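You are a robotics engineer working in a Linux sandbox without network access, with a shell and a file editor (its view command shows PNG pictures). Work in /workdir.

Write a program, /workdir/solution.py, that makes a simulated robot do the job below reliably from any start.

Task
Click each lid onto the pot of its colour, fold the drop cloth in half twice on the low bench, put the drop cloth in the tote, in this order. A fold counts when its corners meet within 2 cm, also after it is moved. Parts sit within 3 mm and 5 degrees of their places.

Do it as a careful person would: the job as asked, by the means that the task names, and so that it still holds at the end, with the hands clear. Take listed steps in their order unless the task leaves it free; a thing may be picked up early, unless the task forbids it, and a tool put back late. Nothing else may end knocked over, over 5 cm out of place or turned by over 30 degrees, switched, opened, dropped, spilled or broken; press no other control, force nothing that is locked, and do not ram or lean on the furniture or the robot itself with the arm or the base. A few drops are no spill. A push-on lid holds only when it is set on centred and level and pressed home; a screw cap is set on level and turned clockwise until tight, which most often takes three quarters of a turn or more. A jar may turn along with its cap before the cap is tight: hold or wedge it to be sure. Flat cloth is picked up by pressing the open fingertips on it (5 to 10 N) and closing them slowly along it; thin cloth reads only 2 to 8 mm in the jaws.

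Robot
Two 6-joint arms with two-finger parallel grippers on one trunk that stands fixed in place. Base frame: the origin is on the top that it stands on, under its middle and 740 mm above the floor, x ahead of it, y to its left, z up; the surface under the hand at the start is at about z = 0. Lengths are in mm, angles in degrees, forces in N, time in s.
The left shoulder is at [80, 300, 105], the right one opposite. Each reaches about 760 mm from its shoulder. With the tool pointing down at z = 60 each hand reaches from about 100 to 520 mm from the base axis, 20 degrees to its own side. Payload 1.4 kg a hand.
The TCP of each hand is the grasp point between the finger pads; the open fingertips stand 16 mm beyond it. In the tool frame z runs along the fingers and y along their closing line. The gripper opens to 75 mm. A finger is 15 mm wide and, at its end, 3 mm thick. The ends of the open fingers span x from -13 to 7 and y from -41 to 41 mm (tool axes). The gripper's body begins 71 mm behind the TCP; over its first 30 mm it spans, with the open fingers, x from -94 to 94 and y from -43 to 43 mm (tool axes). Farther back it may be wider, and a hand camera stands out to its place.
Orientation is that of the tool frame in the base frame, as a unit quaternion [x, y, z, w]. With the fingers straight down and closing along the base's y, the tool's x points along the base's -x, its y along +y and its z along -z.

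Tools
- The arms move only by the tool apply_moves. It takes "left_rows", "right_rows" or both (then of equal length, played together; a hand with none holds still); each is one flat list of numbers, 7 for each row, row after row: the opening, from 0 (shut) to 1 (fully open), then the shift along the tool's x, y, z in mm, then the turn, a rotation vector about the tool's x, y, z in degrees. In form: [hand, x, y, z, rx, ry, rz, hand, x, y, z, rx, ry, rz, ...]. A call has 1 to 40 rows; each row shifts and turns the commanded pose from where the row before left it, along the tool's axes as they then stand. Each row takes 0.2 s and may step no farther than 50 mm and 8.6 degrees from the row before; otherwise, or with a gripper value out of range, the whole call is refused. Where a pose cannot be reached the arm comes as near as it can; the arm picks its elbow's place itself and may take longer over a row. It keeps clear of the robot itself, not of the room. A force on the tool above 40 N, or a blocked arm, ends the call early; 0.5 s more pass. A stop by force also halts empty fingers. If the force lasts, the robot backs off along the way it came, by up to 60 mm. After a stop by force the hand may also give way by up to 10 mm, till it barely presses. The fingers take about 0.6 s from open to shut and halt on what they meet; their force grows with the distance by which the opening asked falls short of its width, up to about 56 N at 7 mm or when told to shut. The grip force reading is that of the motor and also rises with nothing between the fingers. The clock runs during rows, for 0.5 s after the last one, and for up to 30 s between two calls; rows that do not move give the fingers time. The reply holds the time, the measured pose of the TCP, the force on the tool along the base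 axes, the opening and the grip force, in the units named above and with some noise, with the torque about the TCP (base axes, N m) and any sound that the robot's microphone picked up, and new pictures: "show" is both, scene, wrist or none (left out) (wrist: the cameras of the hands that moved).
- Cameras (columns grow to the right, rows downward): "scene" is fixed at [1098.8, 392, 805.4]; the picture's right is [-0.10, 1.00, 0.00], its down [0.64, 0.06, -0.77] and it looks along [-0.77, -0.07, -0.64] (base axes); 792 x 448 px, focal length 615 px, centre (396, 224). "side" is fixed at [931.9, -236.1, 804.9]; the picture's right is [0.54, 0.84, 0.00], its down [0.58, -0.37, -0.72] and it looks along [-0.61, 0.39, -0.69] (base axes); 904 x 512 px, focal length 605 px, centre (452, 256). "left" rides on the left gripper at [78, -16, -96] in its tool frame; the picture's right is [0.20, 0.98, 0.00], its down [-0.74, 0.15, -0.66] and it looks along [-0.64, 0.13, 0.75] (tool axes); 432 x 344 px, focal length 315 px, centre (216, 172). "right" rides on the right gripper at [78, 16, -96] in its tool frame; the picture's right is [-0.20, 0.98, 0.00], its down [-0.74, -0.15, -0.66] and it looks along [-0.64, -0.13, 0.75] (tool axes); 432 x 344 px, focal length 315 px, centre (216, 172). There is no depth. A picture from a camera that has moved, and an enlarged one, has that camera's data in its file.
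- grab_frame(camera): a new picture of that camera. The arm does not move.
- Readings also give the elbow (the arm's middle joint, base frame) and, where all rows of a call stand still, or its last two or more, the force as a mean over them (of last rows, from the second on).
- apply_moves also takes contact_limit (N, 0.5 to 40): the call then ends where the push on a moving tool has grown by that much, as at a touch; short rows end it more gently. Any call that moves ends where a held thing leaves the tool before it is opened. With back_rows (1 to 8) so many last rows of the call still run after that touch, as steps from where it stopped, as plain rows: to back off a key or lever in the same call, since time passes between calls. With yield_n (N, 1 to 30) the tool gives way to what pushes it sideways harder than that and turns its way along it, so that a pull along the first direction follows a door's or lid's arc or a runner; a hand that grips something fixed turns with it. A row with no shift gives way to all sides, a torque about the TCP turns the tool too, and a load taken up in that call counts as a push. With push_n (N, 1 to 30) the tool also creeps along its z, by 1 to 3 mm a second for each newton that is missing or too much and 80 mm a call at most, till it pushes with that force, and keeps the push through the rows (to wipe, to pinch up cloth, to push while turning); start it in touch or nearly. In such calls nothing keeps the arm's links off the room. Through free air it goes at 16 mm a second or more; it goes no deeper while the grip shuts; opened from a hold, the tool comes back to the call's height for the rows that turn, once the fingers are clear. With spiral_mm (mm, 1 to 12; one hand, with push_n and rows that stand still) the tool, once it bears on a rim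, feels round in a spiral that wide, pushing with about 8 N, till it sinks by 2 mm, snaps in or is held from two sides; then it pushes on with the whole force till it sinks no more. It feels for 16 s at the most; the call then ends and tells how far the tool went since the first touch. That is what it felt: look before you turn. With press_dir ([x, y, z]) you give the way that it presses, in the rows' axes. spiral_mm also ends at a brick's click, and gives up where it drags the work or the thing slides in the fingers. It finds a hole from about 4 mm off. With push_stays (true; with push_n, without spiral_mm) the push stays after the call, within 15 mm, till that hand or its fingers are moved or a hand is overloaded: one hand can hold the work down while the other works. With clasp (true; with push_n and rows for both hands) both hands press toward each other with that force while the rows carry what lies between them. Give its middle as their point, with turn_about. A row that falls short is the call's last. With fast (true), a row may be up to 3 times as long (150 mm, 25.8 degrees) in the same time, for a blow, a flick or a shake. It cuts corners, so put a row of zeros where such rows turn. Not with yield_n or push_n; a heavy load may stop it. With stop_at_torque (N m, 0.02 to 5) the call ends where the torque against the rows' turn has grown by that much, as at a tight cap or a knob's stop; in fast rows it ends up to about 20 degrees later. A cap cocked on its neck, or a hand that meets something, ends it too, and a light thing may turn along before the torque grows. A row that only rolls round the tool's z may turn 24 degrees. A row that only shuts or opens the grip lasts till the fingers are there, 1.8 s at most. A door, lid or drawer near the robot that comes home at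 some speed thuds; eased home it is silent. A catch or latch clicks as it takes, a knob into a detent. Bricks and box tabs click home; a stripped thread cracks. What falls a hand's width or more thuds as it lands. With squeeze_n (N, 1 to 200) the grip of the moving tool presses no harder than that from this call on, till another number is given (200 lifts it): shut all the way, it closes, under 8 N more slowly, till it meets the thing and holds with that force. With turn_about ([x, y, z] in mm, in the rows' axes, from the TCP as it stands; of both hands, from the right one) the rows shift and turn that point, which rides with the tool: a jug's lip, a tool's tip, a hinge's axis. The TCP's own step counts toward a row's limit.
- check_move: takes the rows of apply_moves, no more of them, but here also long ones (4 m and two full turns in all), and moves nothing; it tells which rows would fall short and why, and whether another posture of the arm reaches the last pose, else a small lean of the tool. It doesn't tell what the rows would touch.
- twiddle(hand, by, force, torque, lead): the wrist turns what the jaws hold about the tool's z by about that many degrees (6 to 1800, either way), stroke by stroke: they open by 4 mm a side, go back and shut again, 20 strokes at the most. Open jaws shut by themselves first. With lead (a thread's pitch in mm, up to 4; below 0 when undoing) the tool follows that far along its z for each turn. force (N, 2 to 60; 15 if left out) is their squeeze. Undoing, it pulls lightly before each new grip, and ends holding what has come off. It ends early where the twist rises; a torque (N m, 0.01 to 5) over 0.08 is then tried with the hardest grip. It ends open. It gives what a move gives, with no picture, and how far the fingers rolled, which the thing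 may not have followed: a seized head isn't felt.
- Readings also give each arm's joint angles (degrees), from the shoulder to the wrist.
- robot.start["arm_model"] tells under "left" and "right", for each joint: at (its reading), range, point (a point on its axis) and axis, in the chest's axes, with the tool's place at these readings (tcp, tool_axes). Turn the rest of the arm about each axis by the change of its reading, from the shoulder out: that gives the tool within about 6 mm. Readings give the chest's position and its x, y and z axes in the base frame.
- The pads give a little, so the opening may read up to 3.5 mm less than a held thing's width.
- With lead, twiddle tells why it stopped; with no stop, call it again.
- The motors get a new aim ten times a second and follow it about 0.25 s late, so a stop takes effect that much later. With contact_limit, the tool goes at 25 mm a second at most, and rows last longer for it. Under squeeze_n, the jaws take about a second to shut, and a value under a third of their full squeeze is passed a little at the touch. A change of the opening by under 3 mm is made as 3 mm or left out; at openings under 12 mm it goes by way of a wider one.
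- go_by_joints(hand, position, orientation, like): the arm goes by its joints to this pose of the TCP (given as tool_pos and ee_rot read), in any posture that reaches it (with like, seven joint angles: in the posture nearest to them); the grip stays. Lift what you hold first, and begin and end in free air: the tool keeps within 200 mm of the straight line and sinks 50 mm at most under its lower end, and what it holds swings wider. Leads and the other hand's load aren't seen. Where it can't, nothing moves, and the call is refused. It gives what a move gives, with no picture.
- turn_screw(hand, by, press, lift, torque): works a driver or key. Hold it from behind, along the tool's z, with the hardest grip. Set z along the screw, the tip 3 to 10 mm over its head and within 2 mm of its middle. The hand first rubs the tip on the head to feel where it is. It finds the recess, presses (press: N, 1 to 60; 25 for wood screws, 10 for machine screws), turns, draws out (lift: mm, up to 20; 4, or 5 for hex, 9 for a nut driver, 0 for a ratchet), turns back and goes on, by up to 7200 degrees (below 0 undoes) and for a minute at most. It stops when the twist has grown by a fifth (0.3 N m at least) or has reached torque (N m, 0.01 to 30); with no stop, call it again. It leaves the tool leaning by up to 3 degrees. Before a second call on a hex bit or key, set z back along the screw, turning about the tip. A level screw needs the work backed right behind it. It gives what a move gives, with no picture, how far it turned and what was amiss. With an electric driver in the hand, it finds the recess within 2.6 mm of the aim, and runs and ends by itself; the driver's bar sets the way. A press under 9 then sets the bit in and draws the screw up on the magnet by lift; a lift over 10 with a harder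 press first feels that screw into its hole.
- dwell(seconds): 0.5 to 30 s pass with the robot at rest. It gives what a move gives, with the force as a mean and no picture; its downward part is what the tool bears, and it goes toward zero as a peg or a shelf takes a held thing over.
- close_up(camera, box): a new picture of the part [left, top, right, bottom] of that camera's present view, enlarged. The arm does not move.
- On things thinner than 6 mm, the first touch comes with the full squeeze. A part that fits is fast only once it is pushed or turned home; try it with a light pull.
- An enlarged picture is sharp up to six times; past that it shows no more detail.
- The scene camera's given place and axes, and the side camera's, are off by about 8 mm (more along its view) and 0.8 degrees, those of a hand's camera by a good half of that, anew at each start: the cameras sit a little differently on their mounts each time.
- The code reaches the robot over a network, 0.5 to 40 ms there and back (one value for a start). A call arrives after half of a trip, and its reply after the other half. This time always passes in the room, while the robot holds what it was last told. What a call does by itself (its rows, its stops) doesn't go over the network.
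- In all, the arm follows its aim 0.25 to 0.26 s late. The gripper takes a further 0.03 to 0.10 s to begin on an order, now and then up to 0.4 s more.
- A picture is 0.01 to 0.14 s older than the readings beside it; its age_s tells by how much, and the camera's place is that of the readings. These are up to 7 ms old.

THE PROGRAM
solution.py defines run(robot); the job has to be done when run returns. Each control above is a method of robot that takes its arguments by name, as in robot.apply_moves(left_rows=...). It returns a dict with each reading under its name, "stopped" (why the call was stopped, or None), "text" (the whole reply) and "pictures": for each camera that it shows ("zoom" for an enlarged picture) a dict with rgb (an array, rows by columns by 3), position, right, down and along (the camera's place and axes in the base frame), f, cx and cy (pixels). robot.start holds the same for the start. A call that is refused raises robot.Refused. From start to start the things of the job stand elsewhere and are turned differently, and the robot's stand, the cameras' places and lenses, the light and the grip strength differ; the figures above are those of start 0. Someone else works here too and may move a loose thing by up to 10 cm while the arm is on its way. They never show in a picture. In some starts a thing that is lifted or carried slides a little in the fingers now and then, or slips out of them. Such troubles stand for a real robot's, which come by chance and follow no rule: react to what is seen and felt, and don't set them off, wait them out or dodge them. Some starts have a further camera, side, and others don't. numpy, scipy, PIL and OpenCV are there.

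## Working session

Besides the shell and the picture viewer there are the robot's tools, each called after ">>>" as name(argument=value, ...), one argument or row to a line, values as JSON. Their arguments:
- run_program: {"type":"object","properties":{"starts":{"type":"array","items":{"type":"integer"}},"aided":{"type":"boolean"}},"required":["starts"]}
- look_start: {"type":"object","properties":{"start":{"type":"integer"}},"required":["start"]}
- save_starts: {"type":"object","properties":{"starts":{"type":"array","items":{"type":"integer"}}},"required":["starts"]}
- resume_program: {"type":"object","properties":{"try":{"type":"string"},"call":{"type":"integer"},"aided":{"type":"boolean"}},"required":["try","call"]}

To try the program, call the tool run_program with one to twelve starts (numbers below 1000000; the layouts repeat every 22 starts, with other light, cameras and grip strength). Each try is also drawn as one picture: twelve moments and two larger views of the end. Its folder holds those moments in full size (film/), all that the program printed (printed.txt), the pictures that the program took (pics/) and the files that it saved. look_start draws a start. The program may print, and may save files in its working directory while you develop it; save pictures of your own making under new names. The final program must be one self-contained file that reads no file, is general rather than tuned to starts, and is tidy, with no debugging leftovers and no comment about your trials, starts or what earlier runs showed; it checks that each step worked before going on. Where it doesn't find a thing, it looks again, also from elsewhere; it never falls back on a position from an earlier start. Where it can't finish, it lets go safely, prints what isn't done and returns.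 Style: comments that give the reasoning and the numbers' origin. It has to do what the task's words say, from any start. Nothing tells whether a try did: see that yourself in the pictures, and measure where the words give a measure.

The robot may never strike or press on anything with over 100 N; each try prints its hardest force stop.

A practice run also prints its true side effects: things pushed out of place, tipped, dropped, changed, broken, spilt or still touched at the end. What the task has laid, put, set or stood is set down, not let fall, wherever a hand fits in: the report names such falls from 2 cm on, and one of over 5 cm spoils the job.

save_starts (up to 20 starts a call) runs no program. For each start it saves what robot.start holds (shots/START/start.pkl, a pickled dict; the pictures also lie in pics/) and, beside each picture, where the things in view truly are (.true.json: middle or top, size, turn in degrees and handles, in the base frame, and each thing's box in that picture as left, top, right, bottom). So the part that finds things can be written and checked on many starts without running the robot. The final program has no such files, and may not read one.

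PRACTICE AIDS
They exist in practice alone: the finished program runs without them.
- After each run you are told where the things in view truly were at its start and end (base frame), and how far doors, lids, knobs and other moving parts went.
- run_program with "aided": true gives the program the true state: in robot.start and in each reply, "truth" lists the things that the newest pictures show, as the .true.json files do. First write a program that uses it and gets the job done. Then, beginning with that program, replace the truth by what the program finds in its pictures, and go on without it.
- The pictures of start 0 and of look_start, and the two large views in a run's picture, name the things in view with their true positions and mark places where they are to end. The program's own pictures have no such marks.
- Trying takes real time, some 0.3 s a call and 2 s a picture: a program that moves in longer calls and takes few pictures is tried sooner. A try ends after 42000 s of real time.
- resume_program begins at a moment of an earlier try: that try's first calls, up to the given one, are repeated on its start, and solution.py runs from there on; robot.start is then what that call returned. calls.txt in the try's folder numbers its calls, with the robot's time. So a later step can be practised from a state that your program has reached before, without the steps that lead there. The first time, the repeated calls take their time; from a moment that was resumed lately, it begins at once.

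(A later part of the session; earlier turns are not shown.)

```bash
cd /workdir && cat src/e_lids.py
```

```text
# ----------------------------------------------------------------------------
# The lids
# ----------------------------------------------------------------------------

LID_JAW = 64.0  # 7 mm of air on each side of a lid, and still clear of its neighbours
RIM = BOARD_TOP + Pot.HEIGHT
SINK = 7.0  # a centred lid drops this far over the rim; the snap is one more mm


def lid_grip(foot, axes, yaw, lean):
    """Fingertip place and tool axes that hold a lid by its wall, the tips 2 mm above its
    foot. The pads' middle line slants 15 degrees to the tool."""
    ahead = 5 * np.tan(np.asarray(lean) - 15 * DEG)[..., None]
    return foot + (along(yaw) * ahead + 2 * UP) @ axes.T, axes @ tool_axes(yaw, lean)


class HeldLid(Lid):
    """A lid in the fingers; grip is its foot and its axes in the tool's frame."""

    def __init__(self, lid, arm):
        super().__init__(lid.colour, lid.place, [1.5, 1.5, 1.5, 2 * DEG, 2 * DEG, 1e-4])
        place, tool = arm.pose
        # Shutting centres the lid between the pads.
        self.grip = (lid.place - place) @ tool * [1, 0, 1], tool.T @ lid.axes

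    def ride(self, shot):
        axis = shot.tool @ self.grip[1][:, 2]
        tilt = unit(np.cross(UP, axis)) * np.arccos(np.clip(axis[2], -1, 1))
        self.pose.expected[:] = self.pose.value[:] = np.r_[shot.tcp + shot.tool @ self.grip[0], tilt]

    def measure(self, shot):
        """Takes the grip from the picture, since the lid may have slid. False if it is gone."""
        for reach in (6, 16):
            self.ride(shot)
            self.pose.give[:5] = np.repeat([reach / 4, reach / 3 * DEG], [3, 2])
            if quality(lock_on(shot, [self], [self.pose], reach)) > 0.5:
                self.grip = (self.place - shot.tcp) @ shot.tool, shot.tool.T @ self.axes
                return True
        return False

    def level_at(self, foot, yaw):
        """The hand's pose that holds the lid level, with its foot there."""
        tool = self.grip[1].T
        tool = turn(2, yaw + np.pi / 2 - heading(tool[:, 1])) @ tool
        return foot - tool @ self.grip[0], tool


class LidFitter(Surveyor):
    def look_closely(self, arm, held=None):
        """A picture that ties the arm to the pots and lids right where it is."""
        shot = self.hand_shot(arm)
        shot.play.value[:] = arm.local
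        shot.update()
        if held:
            held.ride(shot)
        if self.align(shot, 10, [held] if held else []):
            arm.local = shot.play.value.copy()
        return shot

    def plan_lid(self, lid, pot, tried):
        """The arm, the lean and the two yaws with the most room at the lid and at the pot."""
        yaws = np.arange(-180, 180, 10) * DEG
        best = None
        for arm, lean in itertools.product(self.arms, np.arange(-20, 61, 5) * DEG):
            costs = []
            for foot, axes, ignore in ((lid.place, lid.axes, [lid]),
                                       (at_height(pot.place, RIM - SINK), np.eye(3), [lid, pot])):
                tip, tool = lid_grip(foot, axes, yaws, lean + 0 * yaws)
                q = np.array([arm.for_tip(tip + up * UP, tool) for up in (0, 45, 75 - foot[2])])
                room = arm.room_in_joints(q).min(0) / DEG
                gap = self.clearance(arm, q[:2], LID_JAW, ignore, touch=4).min(0)
                cost = np.maximum(12 - room, 0) + np.maximum(10 - gap, 0)
                cost += 2 * np.abs(q[0, :, 4]) + 1.5 * np.abs(q[0, :, 5])
                costs.append(np.where((room > 2.5) & (gap > 1), cost, np.inf))
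            # A retry takes the lid another way.
            for tried_arm, tried_lean, tried_yaw in tried:
                costs[0] += 15 * (tried_arm is arm and abs(tried_lean - lean) < 8 * DEG) * (
                    np.abs(yaws - tried_yaw) < 25 * DEG)
            total = costs[0][:, None] + costs[1] + np.abs(yaws[:, None] - yaws)
            pick, place = np.unravel_index(total.argmin(), total.shape)
            cost = total.min() + abs(lean / DEG - 5) / 4 + norm(self.board - arm.base) / 15
            if np.isfinite(cost) and (best is None or cost < best[0]):
                best = cost, arm, lean, yaws[pick], yaws[place]
        if best is None:
            raise Trouble(f"the {lid.colour} lid lies out of reach")
        return best[1:]

    def pick_lid(self, arm, lid, yaw, lean):
        self.set_jaws({arm: LID_JAW})
        tip, tool = lid_grip(lid.place, lid.axes, yaw, lean)
        self.travel(arm, arm.for_tip(tip + 45 * lid.axes[:, 2], tool))
        earlier = [s for s in self.sightings if s.body is lid]
        for above in (18, 0):
            shot = self.look_closely(arm)
            seen = match_all(shot, [lid], 4, self.bodies)
            adjust(earlier + seen, [lid.pose])
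            note('lid seen', quality(seen), lid.place, lid.pose.value[3:5] / DEG)
            if quality(seen) < 0.4:
                raise Trouble(f"the {lid.colour} lid is not where it was")
            tip, tool = lid_grip(lid.place, lid.axes, yaw, lean)
            self.straight(arm, tip + above * lid.axes[:, 2] - tool @ TIP, tool, speed=45)
        self.settle(arm, tip, 2.5)
        held = HeldLid(lid, arm)
        self.set_jaws({arm: 0}, 5)
        self.wait(arm, 1)
        note('grip', arm.opening, arm.tip - tip)
        if not 43 < arm.opening < 53:
            raise Trouble(f"the fingers missed the {lid.colour} lid")
        return held

    def off_pot(self, arm, held, pot):
        """Looks, and gives the way from the lid's foot to the middle of the pot's rim."""
        shot = self.look_closely(arm, held)
        if arm.opening < 40 or not held.measure(shot):
            raise Trouble(f"the {held.colour} lid has slipped out")
        # The pot as this very picture shows it: what errors remain then cancel out.
        seen = Pot(pot.colour, pot.place, [0.5, 0.5, 0.2, 1e-4, 1e-4, 1e-4])
        others = [body for body in self.bodies if body is not pot] + [held]
        sightings = trace([shot], seen, others, 3)
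        if sightings and sightings[0].visible > 20 and quality(sightings) < 0.3:
            raise Trouble(f"the {held.colour} pot is not where it was")
        note('off pot', at_height(seen.place, RIM) - held.place, 'tilt', held.axes[:2, 2] / DEG, 'grip', held.grip[0])
        return at_height(seen.place, RIM) - held.place

    def dip(self, arm, depth):
        """Lowers the hand by the shoulder alone. That arc is nearly upright, and no other
        joint stirs in its friction."""
        step = depth / -arm.jacobian(arm.q, arm.tip)[2, 1]
        lead = np.sign(depth) * arm.friction(arm.q)[1]
        aim = arm.aim + np.eye(6)[1] * (step + lead - arm.lead[1])
        arm.lead[1] = lead
        self.send({arm: np.linspace(arm.aim, aim, 6)[1:]})

    def set_lid_on(self, arm, held, pot, yaw):
        """Centres the lid just above the rim and lets it down, till it drops over the rim."""
        for _ in range(5):
            for _ in range(6):
                shift = self.off_pot(arm, held, pot) + 3.5 * UP
                tilt = norm(held.axes[:2, 2])
                if tilt > 3.2 * DEG or norm(shift) > 7:
                    self.straight(arm, *held.level_at(held.place + shift + UP, yaw), speed=30)
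                elif norm(shift[:2]) > 0.9 or abs(shift[2]) > 2.5:
                    self.settle(arm, arm.tip + shift * [1, 1, abs(shift[2]) > 1.5], 0.6)
                else:
                    break
            self.dip(arm, 3.5 - shift[2] + SINK + 6)
            if self.off_pot(arm, held, pot)[2] > SINK / 2:
                return
            self.dip(arm, -SINK - 7)
        raise Trouble(f"the {held.colour} lid does not go over the rim")

    def press_home(self, arm, most):
        """Presses ever harder till the snap is heard."""
        rest, self.sounds = arm.aim, ""
        for force in range(6, most + 1, 4):
            if not self.bear(arm, -force * UP, rest):
                return "snap" in self.sounds
            if "snap" in self.sounds:
                break
        note('pressed', force, self.reply[arm.name + '_force'], self.sounds)
        self.bear(arm, 0 * UP, rest)
        return "snap" in self.sounds

    def lid_on_pot(self, arm, pot):
        """The lid as seen on its pot, or None if it does not sit there, centred and level."""
        lid = Lid(pot.colour, at_height(pot.place, RIM - SINK), [2, 2, 2, 3 * DEG, 3 * DEG, 1e-4])
        shot = self.look_closely(arm, None)
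        sure = quality(lock_on(shot, [lid], [lid.pose], 6))
        off = lid.place - at_height(pot.place, RIM - SINK)
        note('on pot', sure, off, lid.pose.value[3:5] / DEG)
        sits = norm(off[:2]) < 3 and abs(off[2]) < 3 and norm(lid.axes[:2, 2]) < 5 * DEG
        return lid if sure > 0.5 and sits else None

    def press_with_fingertips(self, arm, lid):
        """A push on the lid's middle levels it, which the rigid grip may have kept it from."""
        self.set_jaws({arm: 0}, 4)
        top, tool = lid.place + Lid.HEIGHT * UP, arm.pose[1]
        self.straight(arm, top + 6 * UP - tool @ TIP, speed=40)
        self.settle(arm, top + 4 * UP, 1.5)
        self.dip(arm, 10)
        snapped = self.press_home(arm, 34)
        self.dip(arm, -28)
        self.set_jaws({arm: LID_JAW}, 3)
        return snapped

    def fit_lid(self, colour, tried):
        if colour not in self.lids or colour not in self.pots:
            raise Trouble(f"the {colour} lid or its pot is not in sight")
        lid, pot = self.lids[colour], self.pots[colour]
        arm, lean, yaw, pot_yaw = self.plan_lid(lid, pot, tried)
        tried.append((arm, lean, yaw))
        note(colour, arm.name, lean / DEG, yaw / DEG, pot_yaw / DEG)
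        self.park(square_round(self.board, 160, 40, 20), [self.other(arm)])
        try:
            held = self.pick_lid(arm, lid, yaw, lean)
            del self.lids[colour]
            self.things = self.bodies
            self.carry_lid(arm, held, lid, pot, pot_yaw)
            snapped = self.press_home(arm, 26)
        finally:
            self.set_jaws({arm: LID_JAW}, 3)
            self.dip(arm, -np.clip(85 - arm.tip[2], 5, 70))
        lid = self.lid_on_pot(arm, pot)
        for _ in range(2):
            if lid and not snapped:
                snapped = self.press_with_fingertips(arm, lid)
                lid = self.lid_on_pot(arm, pot)
        if not snapped:
            raise Trouble(f"the {colour} lid has not snapped on")
        self.capped[colour] = lid or Lid(colour, at_height(pot.place, RIM - SINK), Lid.GIVE)
        self.things = self.bodies

    def carry_lid(self, arm, held, lid, pot, yaw):
        """Brings the lid onto its pot; if that fails, back down where it came from."""
        start = arm.pose
        above = RIM + 16
        lift = max(above + 25 * norm(lid.axes[:2, 2]) - lid.place[2], 12)
        raised = start[0] + lift * UP, start[1]

        def move(*poses):
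            lines = [pose_line(a, b) for a, b in zip((arm.pose, *poses), poses)]
            self.follow({arm: np.vstack([arm.inverse(*line) for line in lines])}, 90)

        try:
            move(raised, held.level_at(at_height(pot.place, above), yaw))
            self.set_lid_on(arm, held, pot, yaw)
        except Trouble:
            if arm.opening > 40:
                move((arm.pose[0] + 12 * UP, arm.pose[1]), raised, start)
            raise

    def fit_lids(self):
        """Gives what could not be done."""
        undone = []
        for colour in sorted(HUES, key=lambda c: norm(self.pots[c].place) if c in self.pots else 0):
            tried = []
            for tries_left in range(5, -1, -1):
                try:
                    self.fit_lid(colour, tried)
                    break
                except Trouble as trouble:
                    note('trouble:', trouble)
                    if not tries_left:
                        undone.append(str(trouble))
                    self.look_again(min(self.arms, key=lambda arm: norm(arm.base - self.board)))
        return undone
```

```bash
cd /workdir/dev && cat > d2.py <<'EOF'
from pl import *
import glob
D=lib.DEG
for f in sorted(glob.glob('/workdir/runs/041_*')):
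    m=state(f.split('/')[-1],lib.Folder)
    print(f[-8:],[ (a.errors.value[:6]/D).round(1).tolist() for a in m.arms], m.board_pose[0],m.tote.place)
EOF
python3 d2.py; sed -n 1,140p ../src/c_sight.py
```

```text
1_start0 [[0.1, 0.2, 0.5, -0.8, 2.0, -1.6], [-0.9, 0.5, -2.7, -2.7, 1.3, 3.6]] [366. -34.   0.] [343. 743.   0.]
1_start1 [[1.6, 1.3, 2.0, -6.2, -2.7, 2.9], [0.0, -0.1, -1.3, -0.5, -0.2, 1.6]] [ 465. -485.    0.] [488. 261.   0.]
_start15 [[1.0, 0.4, -1.1, 1.5, -3.0, 1.2], [-0.5, 0.3, 0.4, 4.3, -0.1, 2.4]] [366. -35.   0.] [414. 687.  -1.]
_start17 [[0.2, 0.3, -0.6, 6.4, -0.5, 3.4], [-0.2, -0.2, -1.9, 4.7, -1.6, 3.9]] [364. -84.   0.] [377. 613.   0.]
_start19 [[-0.0, 0.0, -0.9, 0.1, 1.6, -1.0], [-0.8, -0.1, -0.7, 2.5, 0.9, 0.4]] [ 363. -184.    0.] [398. 556.  -0.]
_start26 [[0.9, 1.1, -2.2, 4.7, -0.8, 1.8], [-0.9, -0.4, -0.2, 4.0, 1.1, 0.7]] [ 412. -135.    0.] [390. 606.  -0.]
_start33 [[0.3, 0.8, -1.5, 1.6, -0.1, 3.2], [-0.2, 0.6, -1.0, 2.6, 0.8, 5.4]] [ 414. -135.    0.] [384. 647.  -0.]
1_start5 [[0.1, 2.1, -3.6, 4.8, 1.7, -1.4], [-0.3, 0.4, -1.7, -2.7, 0.3, -0.3]] [ 462. -484.    0.] [507. 249.   0.]


# ----------------------------------------------------------------------------
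# Seeing the coloured things: outlines are matched in pictures, and one least
# squares fit settles the things' places and the errors of cameras and arms.
# ----------------------------------------------------------------------------

# Hue, its spread and the least saturation. Yellow is narrow: bare wood lies next to it.
HUES = {"red": (358, 22, 0.40), "yellow": (52, 11, 0.55),
        "green": (135, 40, 0.28), "blue": (220, 22, 0.42)}
RING = along(np.linspace(0, 2 * np.pi, 48, endpoint=False))


def colour_scores(rgb):
    hsv = cv2.cvtColor(cv2.GaussianBlur(rgb.astype(np.float32) / 255, (0, 0), 0.7),
                       cv2.COLOR_RGB2HSV)
    lit = np.clip(hsv[..., 2] / 0.08 - 1, 0, 1)
    return {name: (np.clip(2 - 1.3 * np.abs((hsv[..., 0] - hue + 180) % 360 - 180) / spread, 0, 1)
                   * np.clip((hsv[..., 1] - saturation) / 0.25 + 0.5, 0, 1) * lit)
            for name, (hue, spread, saturation) in HUES.items()}


def colour_tints(rgb):
    """How far each pixel leans to each colour, above what bare wood shows. Unlike the
    scores, this still steps at an outline under glare or in deep shade."""
    r, g, b = np.moveaxis(cv2.GaussianBlur(rgb.astype(np.float32), (0, 0), 0.7), 2, 0)
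    total = r + g + b + 50
    return {"red": np.maximum((r - g - 0.5 * np.maximum(g - b, 0)) / total, -0.03),
            "yellow": np.maximum((np.minimum(r, g) - b) / total, 0.07),
            "green": np.maximum((g - np.maximum(r, b)) / total, -0.01),
            "blue": np.maximum((b - np.maximum(r, g)) / total, 0.0)}


def shifts(directions):
    """Twists (speed at the origin, turn; one a column) of shifts along these rows."""
    return np.vstack([directions.T, 0 * directions.T])


def turns(axes, points):
    """Twists of turns about axes through points."""
    return np.vstack([np.cross(points, axes).T, axes.T])


class Shot(View):
    """A view that knows where the arms hide things."""

    def __init__(self, picture):
        super().__init__(picture)
        self.hidden = np.zeros(self.rgb.shape[:2], np.uint8)

    @cached_property
    def scores(self):
        return colour_scores(self.rgb)

    @cached_property
    def tints(self):
        return {colour: tint + 0.04 * self.scores[colour]
                for colour, tint in colour_tints(self.rgb).items()}

    def hide(self, centres, radii, parts):
        depth = (centres - self.place) @ self.axes[2]
        rim = RING[::4] @ self.axes
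        for part in parts:
            part = part[depth[part] > 15]
            if len(part):
                pixels = self.pixel(centres[part, None] + radii[part, None, None] * rim)
                pixels = np.clip(pixels, -9000, 9000).reshape(-1, 2).astype(np.int32)
                cv2.fillConvexPoly(self.hidden, cv2.convexHull(pixels), 1)

    def sees(self, points):
        return self.shows(points) & (self.sample(self.hidden, points) == 0)


class FixedShot(Shot):
    def __init__(self, picture, errors, arms):
        super().__init__(picture)
        self.errors = errors
        self.update()
        for arm in arms:
            centres, radii = arm.bulk(arm.q)
            self.hide(centres, radii + 12, ARM_PARTS)

    def update(self):
        (place, axes), error = self.told, self.errors.value
        self.place = place + error[:3] @ axes
        self.axes = axes @ from_rotvec(error[3:] @ axes).T
        self.twists = {self.errors: np.hstack([shifts(axes), turns(axes, self.place)])}


class HandShot(Shot):
    # What the joints are off in one picture, beyond the arm's error model.
    PLAY = np.array([0.15, 0.06, 0.06, 0.08, 0.08, 0.08]) * DEG

    def __init__(self, picture, arm, other):
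        super().__init__(picture)
        self.arm, self.reading, self.slack = arm, arm.reading.copy(), arm.slack
        self.opening = arm.opening
        self.play = Unknown(self.PLAY)
        place, tool = arm.forward(arm.reading)
        self.mount = (self.told[0] + arm.drift - place) @ tool, self.told[1] @ tool
        self.update()
        centres, radii = arm.bulk(arm.q, arm.opening)
        self.hide(centres, radii + arm.blur, ARM_PARTS[-2:])
        centres, radii = other.bulk(other.q)
        self.hide(centres, radii + 12, ARM_PARTS)

    def update(self):
        errors = self.arm.errors
        self.q = self.arm.true_angles(self.reading) - [self.slack, 0, 0, 0, 0, 0] + self.play.value
        points, axes, self.tool = self.arm.chain(self.q)
        self.tcp = points[6]
        self.place = self.tcp + self.tool @ (self.mount[0] + errors.value[12:15])
        self.axes = self.mount[1] @ (self.tool @ from_rotvec(errors.value[15:18])).T
        joints = turns(axes, points[:6])
        self.twists = {self.play: joints, errors: np.hstack(
            [joints - shifts(self.arm.lever.T), joints * (self.reading - USUAL_POSTURE),
             shifts(self.tool.T), turns(self.tool.T, self.place), shifts(np.eye(3))])}


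class Body:
    """A thing of one colour. Its pose is the middle of its foot and a rotation vector."""

    def __init__(self, colour, place, give, yaw=0.0):
        self.colour, self.yaw = colour, yaw
        self.pose = Unknown(give, np.r_[place, 0, 0, 0])

    @property
    def place(self):
        return self.pose.value[:3]

    @property
    def axes(self):
        return from_rotvec(self.pose.value[3:]) @ turn(2, self.yaw)

    @property
    def twists(self):
        return {self.pose: np.hstack([shifts(np.eye(3)), turns(np.eye(3), self.place)])}

    def hides(self, points, eye):
        """Whether the thing, taken as an upright cylinder, is in the way to the eye."""
```

```bash
cd /workdir && sed -n '/^class Tote/,/^class Sighting/p' src/c_sight.py; cd dev; cat > d2.py <<'EOF'
from pl import *
import json,glob
D=lib.DEG
for s in range(22):
    t=json.load(open(glob.glob('/workdir/shots/%d/pics/*scene.true.json'%s)[0]))
    t=t if isinstance(t,list) else t.get('things',t)
    o=[x for x in t if 'tote' in x['name']]
    if s==0: print(o, [x for x in t if 'cloth' in x['name']])
    print(s,[(x.get('centre') or x.get('middle'),x.get('turn') or x.get('yaw_deg') or x.get('yaw')) for x in o],end='; ')
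m=state('041_start19',lib.Folder);m.things=m.bodies
print()
for org,yaw in (((230,100),-20),((250,60),0),((260,100),-40)):
  f=lib.Frames(np.r_[org,0.],yaw*D,1)
  for lean in (10,20,30):
    r=[]
    for off in (0,10,20,30):
        q={a:a.for_tip(f(14,c,5),lib.tool_axes(f.yaw+s*(45-off)*D,lean*D)) for a,c,s in ((m.far,14,1),(m.near,218,-1))}
        r.append([m.gap_between(m.far,q[m.far],q[m.near]),min(a.room_in_joints(q[a])/D for a in q)])
    print(org,yaw,lean,np.round(r).tolist())
EOF
python3 d2.py
```

```text
class Tote(Body):
    HALF, HEIGHT, WALL, FLOOR = np.array([155.0, 120]), 60.0, 6.0, 4.0
    GIVE = [50, 50, 0.3, 0.1 * DEG, 0.1 * DEG, 20 * DEG]

    def outline(self, eye):
        parts = []
        for k, out in enumerate(RING[::12]):
            way = np.cross(UP, out)
            wall, length = self.HALF[k % 2], self.HALF[1 - k % 2]
            z = 0 if eye @ out > wall else self.HEIGHT
            points = out * wall + z * UP + np.linspace(-0.8, 0.8, 16)[:, None] * length * way
            parts.append((points, 0 * points + way, 0 * points + out))
        return parts

    @classmethod
    def pattern(cls, towards):
        x, y = grid(np.linspace(-1, 1, 5), np.linspace(-1, 1, 5))
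        edge = np.maximum(np.abs(x), np.abs(y)) == 1
        inside = np.c_[np.c_[x, y] * (cls.HALF - 12), 0 * x + cls.HEIGHT]
        outside = np.c_[np.c_[x, y] * (cls.HALF + 12), 0 * x][edge]
        outside[outside @ towards < 0, 2] = cls.HEIGHT
        return inside, outside

    def hides(self, points, eye):
        return np.zeros(len(points), bool)

    def distance(self, points):
        """To the walls and the floor: a hand may go inside."""
        yaw = heading(self.axes[:, 0])
        solid = box_distance(points, self.place, yaw, np.r_[self.HALF, self.HEIGHT])
        hollow = box_distance(points, self.place + (500 + self.FLOOR) * UP, yaw,
                              np.r_[self.HALF - self.WALL, 500])
        above = np.maximum(points[..., 2] - self.HEIGHT, 0)
        return np.maximum(solid, np.where(hollow < 0, np.hypot(hollow, above), -np.inf))


def pattern_fit(shot, colour, kind, places, yaw=0.0):
    """How well such a thing at each of these places explains the picture, up to 1."""
    axes = turn(2, yaw)
    inside, outside = kind.pattern(unit((shot.place - places.mean(0)) * [1, 1, 0]) @ axes)
    score = shot.scores[colour]
    return (shot.sample(score, places[:, None] + inside @ axes.T).mean(1)
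            - shot.sample(score, places[:, None] + outside @ axes.T).mean(1))


class Sighting:
[{'name': 'tote', 'top': [348.0, 734.0, 4.0], 'size': [228.0, 298.0], 'yaw': 92.0}] [{'name': 'drop cloth', 'centre': [383.0, 276.0, 29.0], 'corners': [[468.0, 184.0, 1.0], [447.0, 317.0, 32.0], [292.0, 377.0, 1.0], [316.0, 182.0, 6.0]], 'top_z': 94.0, 'own_corners': [[292.0, 377.0, 1.0], [366.0, 292.0, 1.0], [316.0, 182.0, 6.0], [492.0, 251.0, 2.0]], 'lies_open': 0.16, 'box': [299, 257, 441, 362]}]
0 [(None, 92.0)]; 1 [(None, 76.0), ([486.0, 257.0, 30.0], 76.0)]; 2 [(None, 88.0), ([467.0, 241.0, 30.0], 88.0)]; 3 [(None, 106.0), ([373.0, 594.0, 30.0], 106.0)]; 4 [(None, 105.0), ([398.0, 597.0, 30.0], 105.0)]; 5 [(None, 88.0), ([507.0, 243.0, 30.0], 88.0)]; 6 [(None, 97.0), ([498.0, 195.0, 30.0], 97.0)]; 7 [(None, 80.0), ([346.0, 700.0, 30.0], 80.0)]; 8 [(None, 97.0), ([492.0, 191.0, 30.0], 97.0)]; 9 [(None, 95.0), ([365.0, 694.0, 30.0], 95.0)]; 10 [(None, 87.0), ([480.0, 238.0, 30.0], 87.0)]; 11 [(None, 82.0), ([390.0, 640.0, 30.0], 82.0)]; 12 [(None, 72.0), ([399.0, 645.0, 30.0], 72.0)]; 13 [(None, 97.0), ([460.0, 671.0, 30.0], 97.0)]; 14 [(None, 91.0), ([470.0, 280.0, 30.0], 91.0)]; 15 [(None, 79.0), ([416.0, 680.0, 30.0], 79.0)]; 16 [(None, 104.0), ([407.0, 605.0, 30.0], 104.0)]; 17 [(None, 80.0), ([380.0, 607.0, 30.0], 80.0)]; 18 [(None, 87.0), ([326.0, 707.0, 30.0], 87.0)]; 19 [(None, 109.0), ([400.0, 551.0, 30.0], 109.0)]; 20 [(None, 88.0), ([460.0, 272.0, 30.0], 88.0)]; 21 [(None, 86.0), ([347.0, 678.0, 30.0], 86.0)]; 
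(230, 100) -20 10 [[-28.0, 29.0], [-24.0, 28.0], [-15.0, 26.0], [-1.0, 25.0]]
(230, 100) -20 20 [[-0.0, 42.0], [-1.0, 39.0], [2.0, 34.0], [10.0, 30.0]]
(230, 100) -20 30 [[30.0, 43.0], [23.0, 39.0], [20.0, 36.0], [21.0, 34.0]]
(250, 60) 0 10 [[-28.0, 35.0], [-24.0, 34.0], [-15.0, 33.0], [-1.0, 32.0]]
(250, 60) 0 20 [[-0.0, 32.0], [-1.0, 31.0], [2.0, 31.0], [10.0, 30.0]]
(250, 60) 0 30 [[30.0, 26.0], [23.0, 24.0], [20.0, 23.0], [21.0, 22.0]]
(260, 100) -40 10 [[-28.0, 25.0], [-24.0, 24.0], [-15.0, 22.0], [-1.0, 21.0]]
(260, 100) -40 20 [[-0.0, 34.0], [-1.0, 30.0], [2.0, 25.0], [10.0, 20.0]]
(260, 100) -40 30 [[30.0, 33.0], [23.0, 36.0], [20.0, 28.0], [21.0, 19.0]]
```

```bash
cd /workdir && cp -r src bak/src_041 && cat > /tmp/ed.py <<'EOF'
import sys; sys.path.insert(0,'/workdir')
from sub import *
# --- parking and routes in reading angles, refusals as stops
sub('d_survey.py',"""            q = np.c_[yaws, np.array([[-32, 12, -10], [-12, -8, -10], [15, -20, -10]])[postures],
                      0 * yaws, 0 * yaws] * DEG
""","""            bends = np.array([[-32, 12, -10], [-12, -8, -10], [15, -20, -10]])[postures]
            q = arm.true_angles(np.c_[yaws, bends, 0 * yaws, 0 * yaws] * DEG)
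""")
sub('d_survey.py',"np.argsort(cost)[:6]","np.argsort(cost)[:12]")
sub('b_motion.py',"""            stops = [start, *(np.clip(v, arm.low + 6 * DEG, arm.high - 6 * DEG) for v in vias), goal]
""","""            stops = [start, *(np.clip(via, *arm.ends(6 * DEG)) for via in vias), goal]
""")
sub('a_core.py',"""    def room_in_joints(self, q):""","""    def ends(self, margin):
        \"\"\"The lowest and the highest true angles that leave the joints this margin.\"\"\"
        return self.true_angles(self.low + margin), self.true_angles(self.high - margin)

    def room_in_joints(self, q):""")
sub('f_hands.py',"low, high = arm.true_angles(arm.low + 9 * DEG), arm.true_angles(arm.high - 9 * DEG)","low, high = arm.ends(9 * DEG)")
between('b_motion.py',"            self.take(self.robot.apply_moves(**{\n","        for arm in aims:\n            arm.aim = np","""            try:
                self.take(self.robot.apply_moves(**options, **{
                    arm.name + "_rows": np.round(rows[arm][first:first + 40], 4).ravel().tolist()
                    for arm in rows}))
                short = "out of reach" in self.reply["text"]
                self.stop = self.reply["stopped"] or ("out of reach" if short else None)
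            except self.robot.Refused as refusal:
                self.stop = str(refusal)
                note('refused', refusal)
            if self.stop:
                for arm in aims:
                    self.reset_aim(arm)
                return False
""")
sub('b_motion.py',"self.stop = None  # why the robot last stopped on its way","self.stop = None  # why the last move was cut short")
# --- leans
sub('f_hands.py',"""    def strain_at_bench(self, arm, places, yaws, spread=30, both_ways=False, opening=50, alone=False):""",
"""    def strain_at_bench(self, arm, places, yaws, spread=30, both_ways=False, least_lean=-20,
                        opening=50, alone=False):""")
sub('f_hands.py',"""                               np.arange(1 + both_ways), np.arange(-20, 41, 5 if single else 10))""",
"""                               np.arange(1 + both_ways),
                               np.arange(least_lean, 41, 5 if single else 10))""")
# --- corners
between('g_chart.py',"    @property\n    def flat(self):","    def __repr__",'''    @property
    def flat(self):
        """Only a true corner that lies about flat shows the stitch line along both edges."""
        return self.hems.min() > 0.012 and 55 < self.angle / DEG < 115 and self.straight > 0.45

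    @property
    def likely(self):
        """Worth a closer look; from afar the stitches are faint."""
        return self.flat or self.square and self.hems.min() > 0

''')
sub('g_chart.py',"""    def disc(self, radius):""",'''    def top_corner(self, corner, reach=45):
        """Where layers lie on each other at this corner: the place of the top one's corner, or
        None. Its stitch lines make the innermost dark angle."""
        apart = max(2.0, 2.2 * self.shot.mm_per_pixel(corner.place))
        apexes = square_round(corner.place + HEM * np.sqrt(2) * along(corner.inward), reach, 1.0, 1.0)
        headings = corner.inward + np.arange(-18, 19, 3) * DEG
        fits = []
        for way in headings:
            sides = []
            for side in (-1, 1):
                ahead, out = Corner(corner.place, way).edge(side)
                middle, *flanks = (self.at(self.light, self.places + k * apart * out) for k in (0, -1, 1))
                darkness = (np.minimum(*flanks) - middle) * self.seen
                line = apexes[:, None] + np.arange(2, 34, 2.0)[:, None] * ahead
                sides.append(np.percentile(self.at(darkness, line), 30, axis=1))
            fits.append(np.minimum(*sides))
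        fits = np.array(fits)
        way, k = np.nonzero(fits > max(0.012, 0.4 * fits.max()))
        if not len(k):
            return None
        inner = apexes[k] @ along(corner.inward)
        best = np.where(inner > inner.max() - 4, fits[way, k], 0).argmax()
        note('top', fits.max() * 100, fits[way[best], k[best]] * 100, (headings[way[best]] - corner.inward) / DEG)
        return apexes[k[best]] - HEM * np.sqrt(2) * along(headings[way[best]])

    def disc(self, radius):''')
EOF
python3 /tmp/ed.py
cat > /tmp/ed2.py <<'EOF'
import sys; sys.path.insert(0,'/workdir')
from sub import *
F='h_spread.py'
sub(F,"""        self.roll = 0.0  # of the hand while it is aloft
""","""        self.roll = 0.0  # of the hand while it is aloft
        self.setbacks = 0
""")
sub(F,"""    corner = Corner(tip, heading(unit(near.mean(0) - tip) - 0.4 * way))
    return corner
""","""    return Corner(tip, heading(unit(near.mean(0) - tip) - 0.4 * way))
""")
between(F,"    def pinch(self","    # -- the cloth as it lies",'''    def pinch(self, arm, corner, tool, inset):
        """Scoops a corner up: the fingertips stand on the bench to both sides of it."""
        note('pinch', arm.name, corner, 'yaw', yaw_of(tool) / DEG, 'lean', np.arccos(-tool[2, 2]) / DEG)
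        self.squeeze_on(arm, corner.place + inset * along(corner.inward), tool)
        arm.hold = Hold(arm, corner)
        if arm.opening < 0.6:  # empty jaws read 0, a single layer about 1.5 mm
            self.let_go([arm])
        return arm.hold is not None

    def take_end(self, arm, end, **options):
        """Pinches an end of the cloth, whatever its shape; after a miss, farther in."""
        for inset in (20, 45):
            tool, chart = self.approach(arm, end, 20, **options)
            seen = self.find_end(chart, end.place, end.inward, 30)
            if seen and (seen.flat or not end.flat):
                end = seen
            if inset > 20:
                end = Corner(end.place + (inset - 20) * along(end.inward), end.inward)
            if self.pinch(arm, end, tool, 20):
                return
        raise Trouble("the fingers missed the cloth")

    def try_corner(self, arm, corner, inset, layered, **options):
        """Pinches a corner if it looks right from close by too. Gives it, or None."""
        try:
            tool, chart = self.approach(arm, corner, inset, **options)
        except Trouble as trouble:
            note('no approach', corner, trouble)
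            return None
        corners = chart.corners(corner.place, 30, corner.inward, 32 * DEG)
        note('close', corners)
        for close in corners[:1]:
            if close.flat or close.square and (corner.flat or layered):
                close.hems = np.maximum(close.hems, corner.hems)
                if self.pinch(arm, close, tool, inset):
                    return close
        return None

    def take_corner(self, arm, places, wanted=None, insist=False, inset=20, layered=False, **options):
        """Looks at these places in turn, and pinches the first flat corner that is wanted, or
        else, unless it insists, another. Where layers cover each other's stitches, a square
        outline has to do."""
        def candidates():
            others = []
            for place in places:
                self.set_jaws({arm: JAW})
                shot = self.look_at(arm, place, heading(place - arm.base), self.drapes(70), 300)
                corners = self.chart(shot, place, 180).corners(place, 160, 0, np.pi) if shot else []
                note('corners', arm.name, place, corners)
                for corner in corners:
                    if corner.likely or layered and corner.square:
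                        if not wanted or wanted(corner):
                            yield corner
                        elif not insist:
                            others.append(corner)
            yield from sorted(others, key=lambda corner: not corner.flat)

        tried = []
        for corner in candidates():
            if all(norm(corner.place - place) > 25 for place in tried):
                tried.append(corner.place)
                taken = self.try_corner(arm, corner, inset, layered, **(options or ANY_WAY))
                if taken:
                    return taken
        return None

    def let_go(self, arms):
        self.set_jaws({arm: 45 for arm in arms})
        for arm in arms:
            arm.hold, arm.dropped = None, arm.tip
        self.carry({arm: [arm.tip + 15 * UP, at_height(arm.tip, max(arm.tip[2] + 20, 110))]
                    for arm in arms}, speed=120)

    def put_down(self, arm):
        """Lowers what this hand holds onto free bench, and lets go."""
        other = self.other(arm)
        if not other.hold:
            self.among(self.drapes(100), lambda: self.park(at_height(arm.tip, 0)[None], [other]))
        places = self.frames(np.zeros(1)).origin
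        cost = (norm(places - at_height(arm.tip, 0)) / 40
                + shortfall(self.room(places), 60 + arm.tip[2] / 4, 20) / 8)
        for up in (50, min(arm.tip[2], 450)):
            cost += self.strain_aloft(arm, places + up * UP)
        if other.hold:
            cost += shortfall(norm((places - other.tip)[:, :2]), 280, 0) / 10
        for _ in range(3):
            place = places[cost.argmin()]
            cost += 20 * (norm(places - place) < 80)
            if arm.opening < 0.4 or arm.tip[2] < 70 and self.room(arm.tip) > 0:
                break
            with suppress(Trouble):
                self.carry({arm: [at_height(place, arm.tip[2]), place + 50 * UP]})
        with suppress(Trouble):
            self.let_go([arm])

    def regroup(self, keep_corner=True):
        """After a setback: one hand may keep a true corner for one more attempt."""
        for arm in (self.near, self.far):
            if arm.hold and arm.opening < 0.4:
                arm.hold = None
        for arm in (self.near, self.far):
            if arm.hold:
                arm.hold.setbacks += 1
                if not (keep_corner and arm.hold.neat and arm.hold.setbacks < 3) or self.other(arm).hold:
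                    self.put_down(arm)

''')
between(F,"    def take_any_end(self):",None,'''    def take_any_end(self):
        """The near hand takes a flat corner, or else a thin end that sticks out: that is
        likely a single layer close to a corner."""
        arm, places = self.near, self.find_cloth()
        if len(places) < 400:
            raise Trouble("the cloth is not in sight")
        centre, options = places.mean(0), []
        for way in RING[::2]:
            end = outermost(places, way)
            place = end.place + 20 * along(end.inward)
            # Behind the heap an end may be only its top; the end last held has led nowhere.
            cost = ((norm(places - end.place) < 70).sum() / 40 - norm(end.place - centre) / 20
                    + 3 * way @ unit(centre - arm.base) + shortfall(self.room(place), 40, 15)
                    + shortfall(norm(end.place - arm.dropped), 130, 0) / 3
                    + self.strain_at_bench(arm, place, end.inward, opening=60, **ANY_WAY)[0][0] / 4)
            options.append((cost, end))
        ends = []
        for cost, end in sorted(options, key=lambda option: option[0]):
            if cost < np.inf and all(norm(end.place - other.place) > 110 for other in ends):
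                ends.append(end)
        if self.take_corner(arm, [end.place for end in ends[:4]]):
            return
        for end in ends[:3]:
            with suppress(Trouble):
                return self.take_end(arm, self.look_for_end(arm, end, 40) or end, **ANY_WAY)
        raise Trouble("no end of the cloth is to be had")

    def find_end(self, chart, near, inward, reach):
        """The cloth's end that points against this heading: a flat corner, or just its tip."""
        places = cloth_places([chart])
        places = places[norm(places - near) < reach + 35]
        if len(places) * chart.step ** 2 < 300:
            return None
        tip = outermost(places, -along(inward))
        flat = [c for c in chart.corners(tip.place, 100, inward, 96 * DEG) if c.flat]
        return min(flat, key=lambda corner: norm(corner.place - tip.place), default=tip)

    def look_for_end(self, arm, expected, reach):
        """Follows the cloth's end with the camera, till it is in the middle of the view."""
        self.set_jaws({arm: JAW})
        end, place = None, expected.place
        for _ in range(3):
            shot = self.look_at(arm, place, expected.inward, self.drapes(60), 300)
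            end = shot and self.find_end(self.chart(shot, place, 190), place, expected.inward, reach)
            if not end or norm(end.place - place) < 50 or norm(end.place - expected.place) > 150:
                break
            place = end.place
        return end

    # -- the tail: the lowest point of hanging cloth is at or near a corner -----

    def plan_tail(self, holder, taker, length):
        def lying(f):
            return sum(shortfall(self.room(f(ahead)), 80, least) for ahead, least
                       in ((-60, 10), (0, 45), (150, -20))) / 10

        def holding(f):
            return (self.strain_aloft(holder, f(-70, 0, length + 20))
                    + self.strain_aloft(holder, f(240, 0, length - 190))
                    + np.abs(wrap(f.yaw - heading(f(0) - taker.base))) / (15 * DEG)
                    + shortfall(-norm(f(0) - at_height(taker.base, 0)), -480, -580) / 10)

        def taking(f):
            return sum(self.strain_at_bench(taker, f(ahead), f.yaw)[0] for ahead in (-30, 60)) / 2

        return cheapest(self.frames(np.arange(-90, 91, 15)), lying, holding, taking)

    def take_tail(self, holder):
        """Hangs the cloth from one hand and drags its tail onto the bench for the other. Gives
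        about how much cloth is between them."""
        taker = self.other(holder)
        holder.hold.roll = 0.0
        length = DIAGONAL - 40 if holder.hold.neat else 480 if holder.opening < 3.3 else 380
        for _ in range(3):
            frame = self.plan_tail(holder, taker, length)
            self.among(self.drapes(100), lambda: self.park(frame(0)[None], [taker]))
            self.carry({holder: [holder.tip + 50 * UP, frame(-70, 0, min(length + 100, 570))]}, speed=220)
            self.shake(np.cross(UP, unit(at_height(holder.tip - holder.base, 0))))
            self.carry({holder: [frame(-70, 0, length + 20)]}, rest=5)
            self.carry({holder: [frame(90, 0, length - 75), frame(240, 0, length - 190)]}, speed=130)
            end = self.look_for_end(taker, Corner(frame(0), frame.yaw), 150)
            # A tail that has not touched the bench shows beyond the hand, or not at all.
            ahead = (end.place - frame(0)) @ along(frame.yaw) if end else 170
            length = np.clip(length - min(ahead, 170), 280, DIAGONAL)
            note('tail', frame(0), end, 'ahead', ahead, 'length', length)
            if ahead < 110:
                with suppress(Trouble):
                    self.take_end(taker, end, **ANY_WAY)
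                    return length
        raise Trouble("the cloth's tail is not to be had")

    # -- two hands ------------------------------------------------------------

    def stretch(self, least):
        """Takes the hands apart in the air till the cloth holds them back, and shakes it out.
        Gives their distance."""
        far, near = self.far, self.near
        # Between the arms, ahead enough for both to be at ease, and so high that the cloth
        # hangs clear of the pots.
        frame = Frames(np.array([380.0, near.side * (250 - least) / 3, 540]), 0.0, near.side)
        goals = {far: frame(0), near: frame(0, least)}
        self.carry({arm: [arm.tip + 45 * UP * (arm.tip[2] < 400), goal] for arm, goal in goals.items()},
                   {arm: tool_axes(heading(goal - arm.base) + arm.hold.roll) for arm, goal in goals.items()},
                   speed=200, rest=1)
        self.shake(along(0.0))
        span = norm(near.tip - far.tip)
        while span < DIAGONAL:
            self.carry({near: [near.tip + frame(0, 24) - frame(0)]}, speed=90, rest=1)
            gain, span = norm(near.tip - far.tip) - span, norm(near.tip - far.tip)
            if gain < 13:
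                break
        self.carry({near: [near.tip + frame(0, -50) - frame(0)]})
        self.shake(along(0.0))
        return span

    def shake(self, way):
        """Swings the cloth to and fro near its own pace of about once a second. That throws
        off a flap that hangs over the held edge."""
        beats, aims = np.array([1, 0, -1, 0] * 3 + [0] * 4), {}
        for arm in (arm for arm in self.arms if arm.hold):
            strokes = {0: np.zeros(6)}
            for beat in (1, -1):
                q = arm.q
                for reach in np.arange(1, 6) * 22:
                    farther = posture(arm, arm.tip + beat * reach * way, arm.pose[1], q)
                    if np.abs(farther - arm.q).max() > 28 * DEG or not self.is_free(arm, farther)[0]:
                        break
                    q = farther
                strokes[beat] = q - arm.q
            aims[arm] = [arm.aim + strokes[beat] for beat in beats]
            note('shake', arm.name, [int(norm(arm.forward(arm.q + strokes[b])[0] - arm.pose[0])) for b in (1, -1)])
        self.send(aims, fast=True)
        if any(arm.opening < 0.4 for arm in aims):
            raise Trouble("the cloth has slipped out")

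    def plan_flap(self, taker, holds):
        """The origin is where the flap's corner comes to lie."""
        def lying(f):
            return sum(shortfall(self.room(f(*at)), wanted, least) for at, wanted, least in (
                ((-40, 0), 70, 25), ((0, 0), 90, 45), ((100, -80), 40, -10), ((40, 200), 40, -50),
                ((130, 0.3 * holds[taker][0]), 45, 10))) / 8

        def holding(f):
            return sum(self.strain_aloft(arm, f(ahead, across, up + rise))
                       for arm, (across, up) in holds.items() for ahead, rise in FLAP_WAY
                       ) + shortfall(-norm(f(0) - at_height(taker.base, 0)), -460, -580) / 12

        def taking(f):
            return sum(self.strain_at_bench(taker, f(*at), f.yaw + f.side * 10 * DEG)[0]
                       for at in ((-30, 0), (40, 30), (40, -50))) / 3

        return cheapest(self.frames(np.arange(-40, 41, 10)), lying, holding, taking)

    def take_flap(self, taker, span):
        """Between the hands the cloth hangs in flaps, which lie down flat when dragged. One hand
        lets go and takes a flap's corner, best the one that a short edge joins to the other."""
        far, near, keeper = self.far, self.near, self.other(taker)
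        # Under the diagonal that corner hangs 187 mm across and 272 mm down; under a long
        # edge it hangs nearly there too, if that edge is tilted.
        opposite = np.arcsin(min(1, (LONG - 25) / span)) if taker is near else 55 * DEG
        tilt = np.clip(opposite - 55 * DEG, 0, 25 * DEG)
        swing = 90 * DEG - opposite + tilt
        holds = {far: SHORT * np.array([-np.sin(swing), np.cos(swing)])}
        holds[near] = holds[far] + max(span - 25, 230) * np.array([np.cos(tilt), np.sin(tilt)])
        frame = self.plan_flap(taker, holds)
        for (ahead, rise), speed in zip(FLAP_WAY, (200, 130)):
            self.carry({arm: [frame(ahead, across, up + rise)] for arm, (across, up) in holds.items()},
                       speed=speed, rest=3)
        see(self, 'flaps')
        rests = [frame(130, share * holds[taker][0]) for share in (0.9, 0.7, 0.5, 0.3)]
        rest = next((place for place in rests if self.room(place) > 50), rests[-1])
        self.carry({taker: [at_height(rest, taker.tip[2] - 20), rest + 50 * UP]})
        self.let_go([taker])
        places = [frame(10), frame(50, -70), frame(0, 100), frame(20, 210)]
        if not self.take_corner(taker, places, lambda c: norm(c.place - rest) > 110 and (
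                taker is far or norm(c.place - far.tip) < SHORT + 25)):
            raise Trouble("no corner of the cloth lies flat")
        # The cloth now turns over, which would wind it round the keeper's fingertips.
        keeper.hold.roll = keeper.hold.roll or 100 * DEG * keeper.side

    def untwist(self, span):
        """A twist at one hand shortens the held edge; then that hand is rolled the other way."""
        for arm in self.arms:
            for wanted in (1e9, span - 6):
                if arm.hold.roll and span < wanted:
                    roll, arm.hold.roll = arm.hold.roll, 0.0
                    self.carry({arm: [arm.tip]})
                    arm.hold.roll = -roll
                    span = self.stretch(250)
                    see(self, 'rolled %d' % span)
        return span

    def take_short_edge(self):
        """From the cloth as it lies or is held to its hanging by a short edge. Gives that
        edge's span. Each change of grip is to a corner, so the holds can only get better."""
        far, near = self.far, self.near
        if not (far.hold or near.hold):
            self.take_any_end()
            see(self, 'end')
        least = 250
        if not (far.hold and near.hold):
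            least = np.clip(self.take_tail(near if near.hold else far) - 130, 230, 450)
            see(self, 'tail %d' % least)
        for _ in range(5):
            span = self.stretch(least)
            see(self, 'span %d' % span)
            if far.hold.neat and near.hold.neat and span < SHORT + 35:
                return self.untwist(span)
            self.take_flap(near if far.hold.neat else far, span)
            least = np.clip(norm(near.tip - far.tip) - 50, 250, 420)
        raise Trouble("the cloth does not open out")
''')
sub('a_core.py',"from functools import cached_property","from contextlib import suppress\nfrom functools import cached_property")
EOF
python3 /tmp/ed2.py
cat > src/i_fold.py <<'EOF'


# ----------------------------------------------------------------------------
# Folding: the cloth hangs by one edge, its lower half is dragged onto the bench,
# and the hands come back over it to the lower edge.
# ----------------------------------------------------------------------------

HALF_LONG = LONG / 2 - 4  # the bend takes up a little
NARROW = {"least_lean": 28}  # hands on a narrow edge have to lean away from each other


class Folder(Spreader):
    # A frame's origin is the far hand's corner of the open edge; the fold lies ahead.

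    def inward(self, arm, frame):
        """The bisector of the open edge's corner on this arm's side."""
        return frame.yaw + (1 if arm is self.far else -1) * frame.side * np.pi / 4

    def frame_of(self, ends):
        """The frame whose open edge runs between these two places."""
        far, near, side = at_height(ends[self.far], 0), ends[self.near], self.near.side
        return Frames(far, heading(near - far) - side * np.pi / 2, side)

    def plan_fold(self, width, length, next_pinches, yaws=(0, 0), **options):
        """next_pinches: (arm, ahead, across, bisector, options) of what follows the fold."""
        ends = {self.far: 0, self.near: width}

        def lying(f):
            return sum(shortfall(self.room(f(ahead, across)), 50, 5)
                       for ahead in (-10, length / 4, length / 2 + 30) for across in (0, width)) / 8

        def holding(f):
            return sum(self.strain_aloft(arm, f(ahead, across, up)) for arm, across in ends.items()
                       for ahead, up in ((-30, length), (0.63 * length, 0.43 * length)))

        def taking(f):
            cost = sum(self.strain_at_bench(arm, f(ahead, across), self.inward(arm, f) + yaw, 15, **options)[0]
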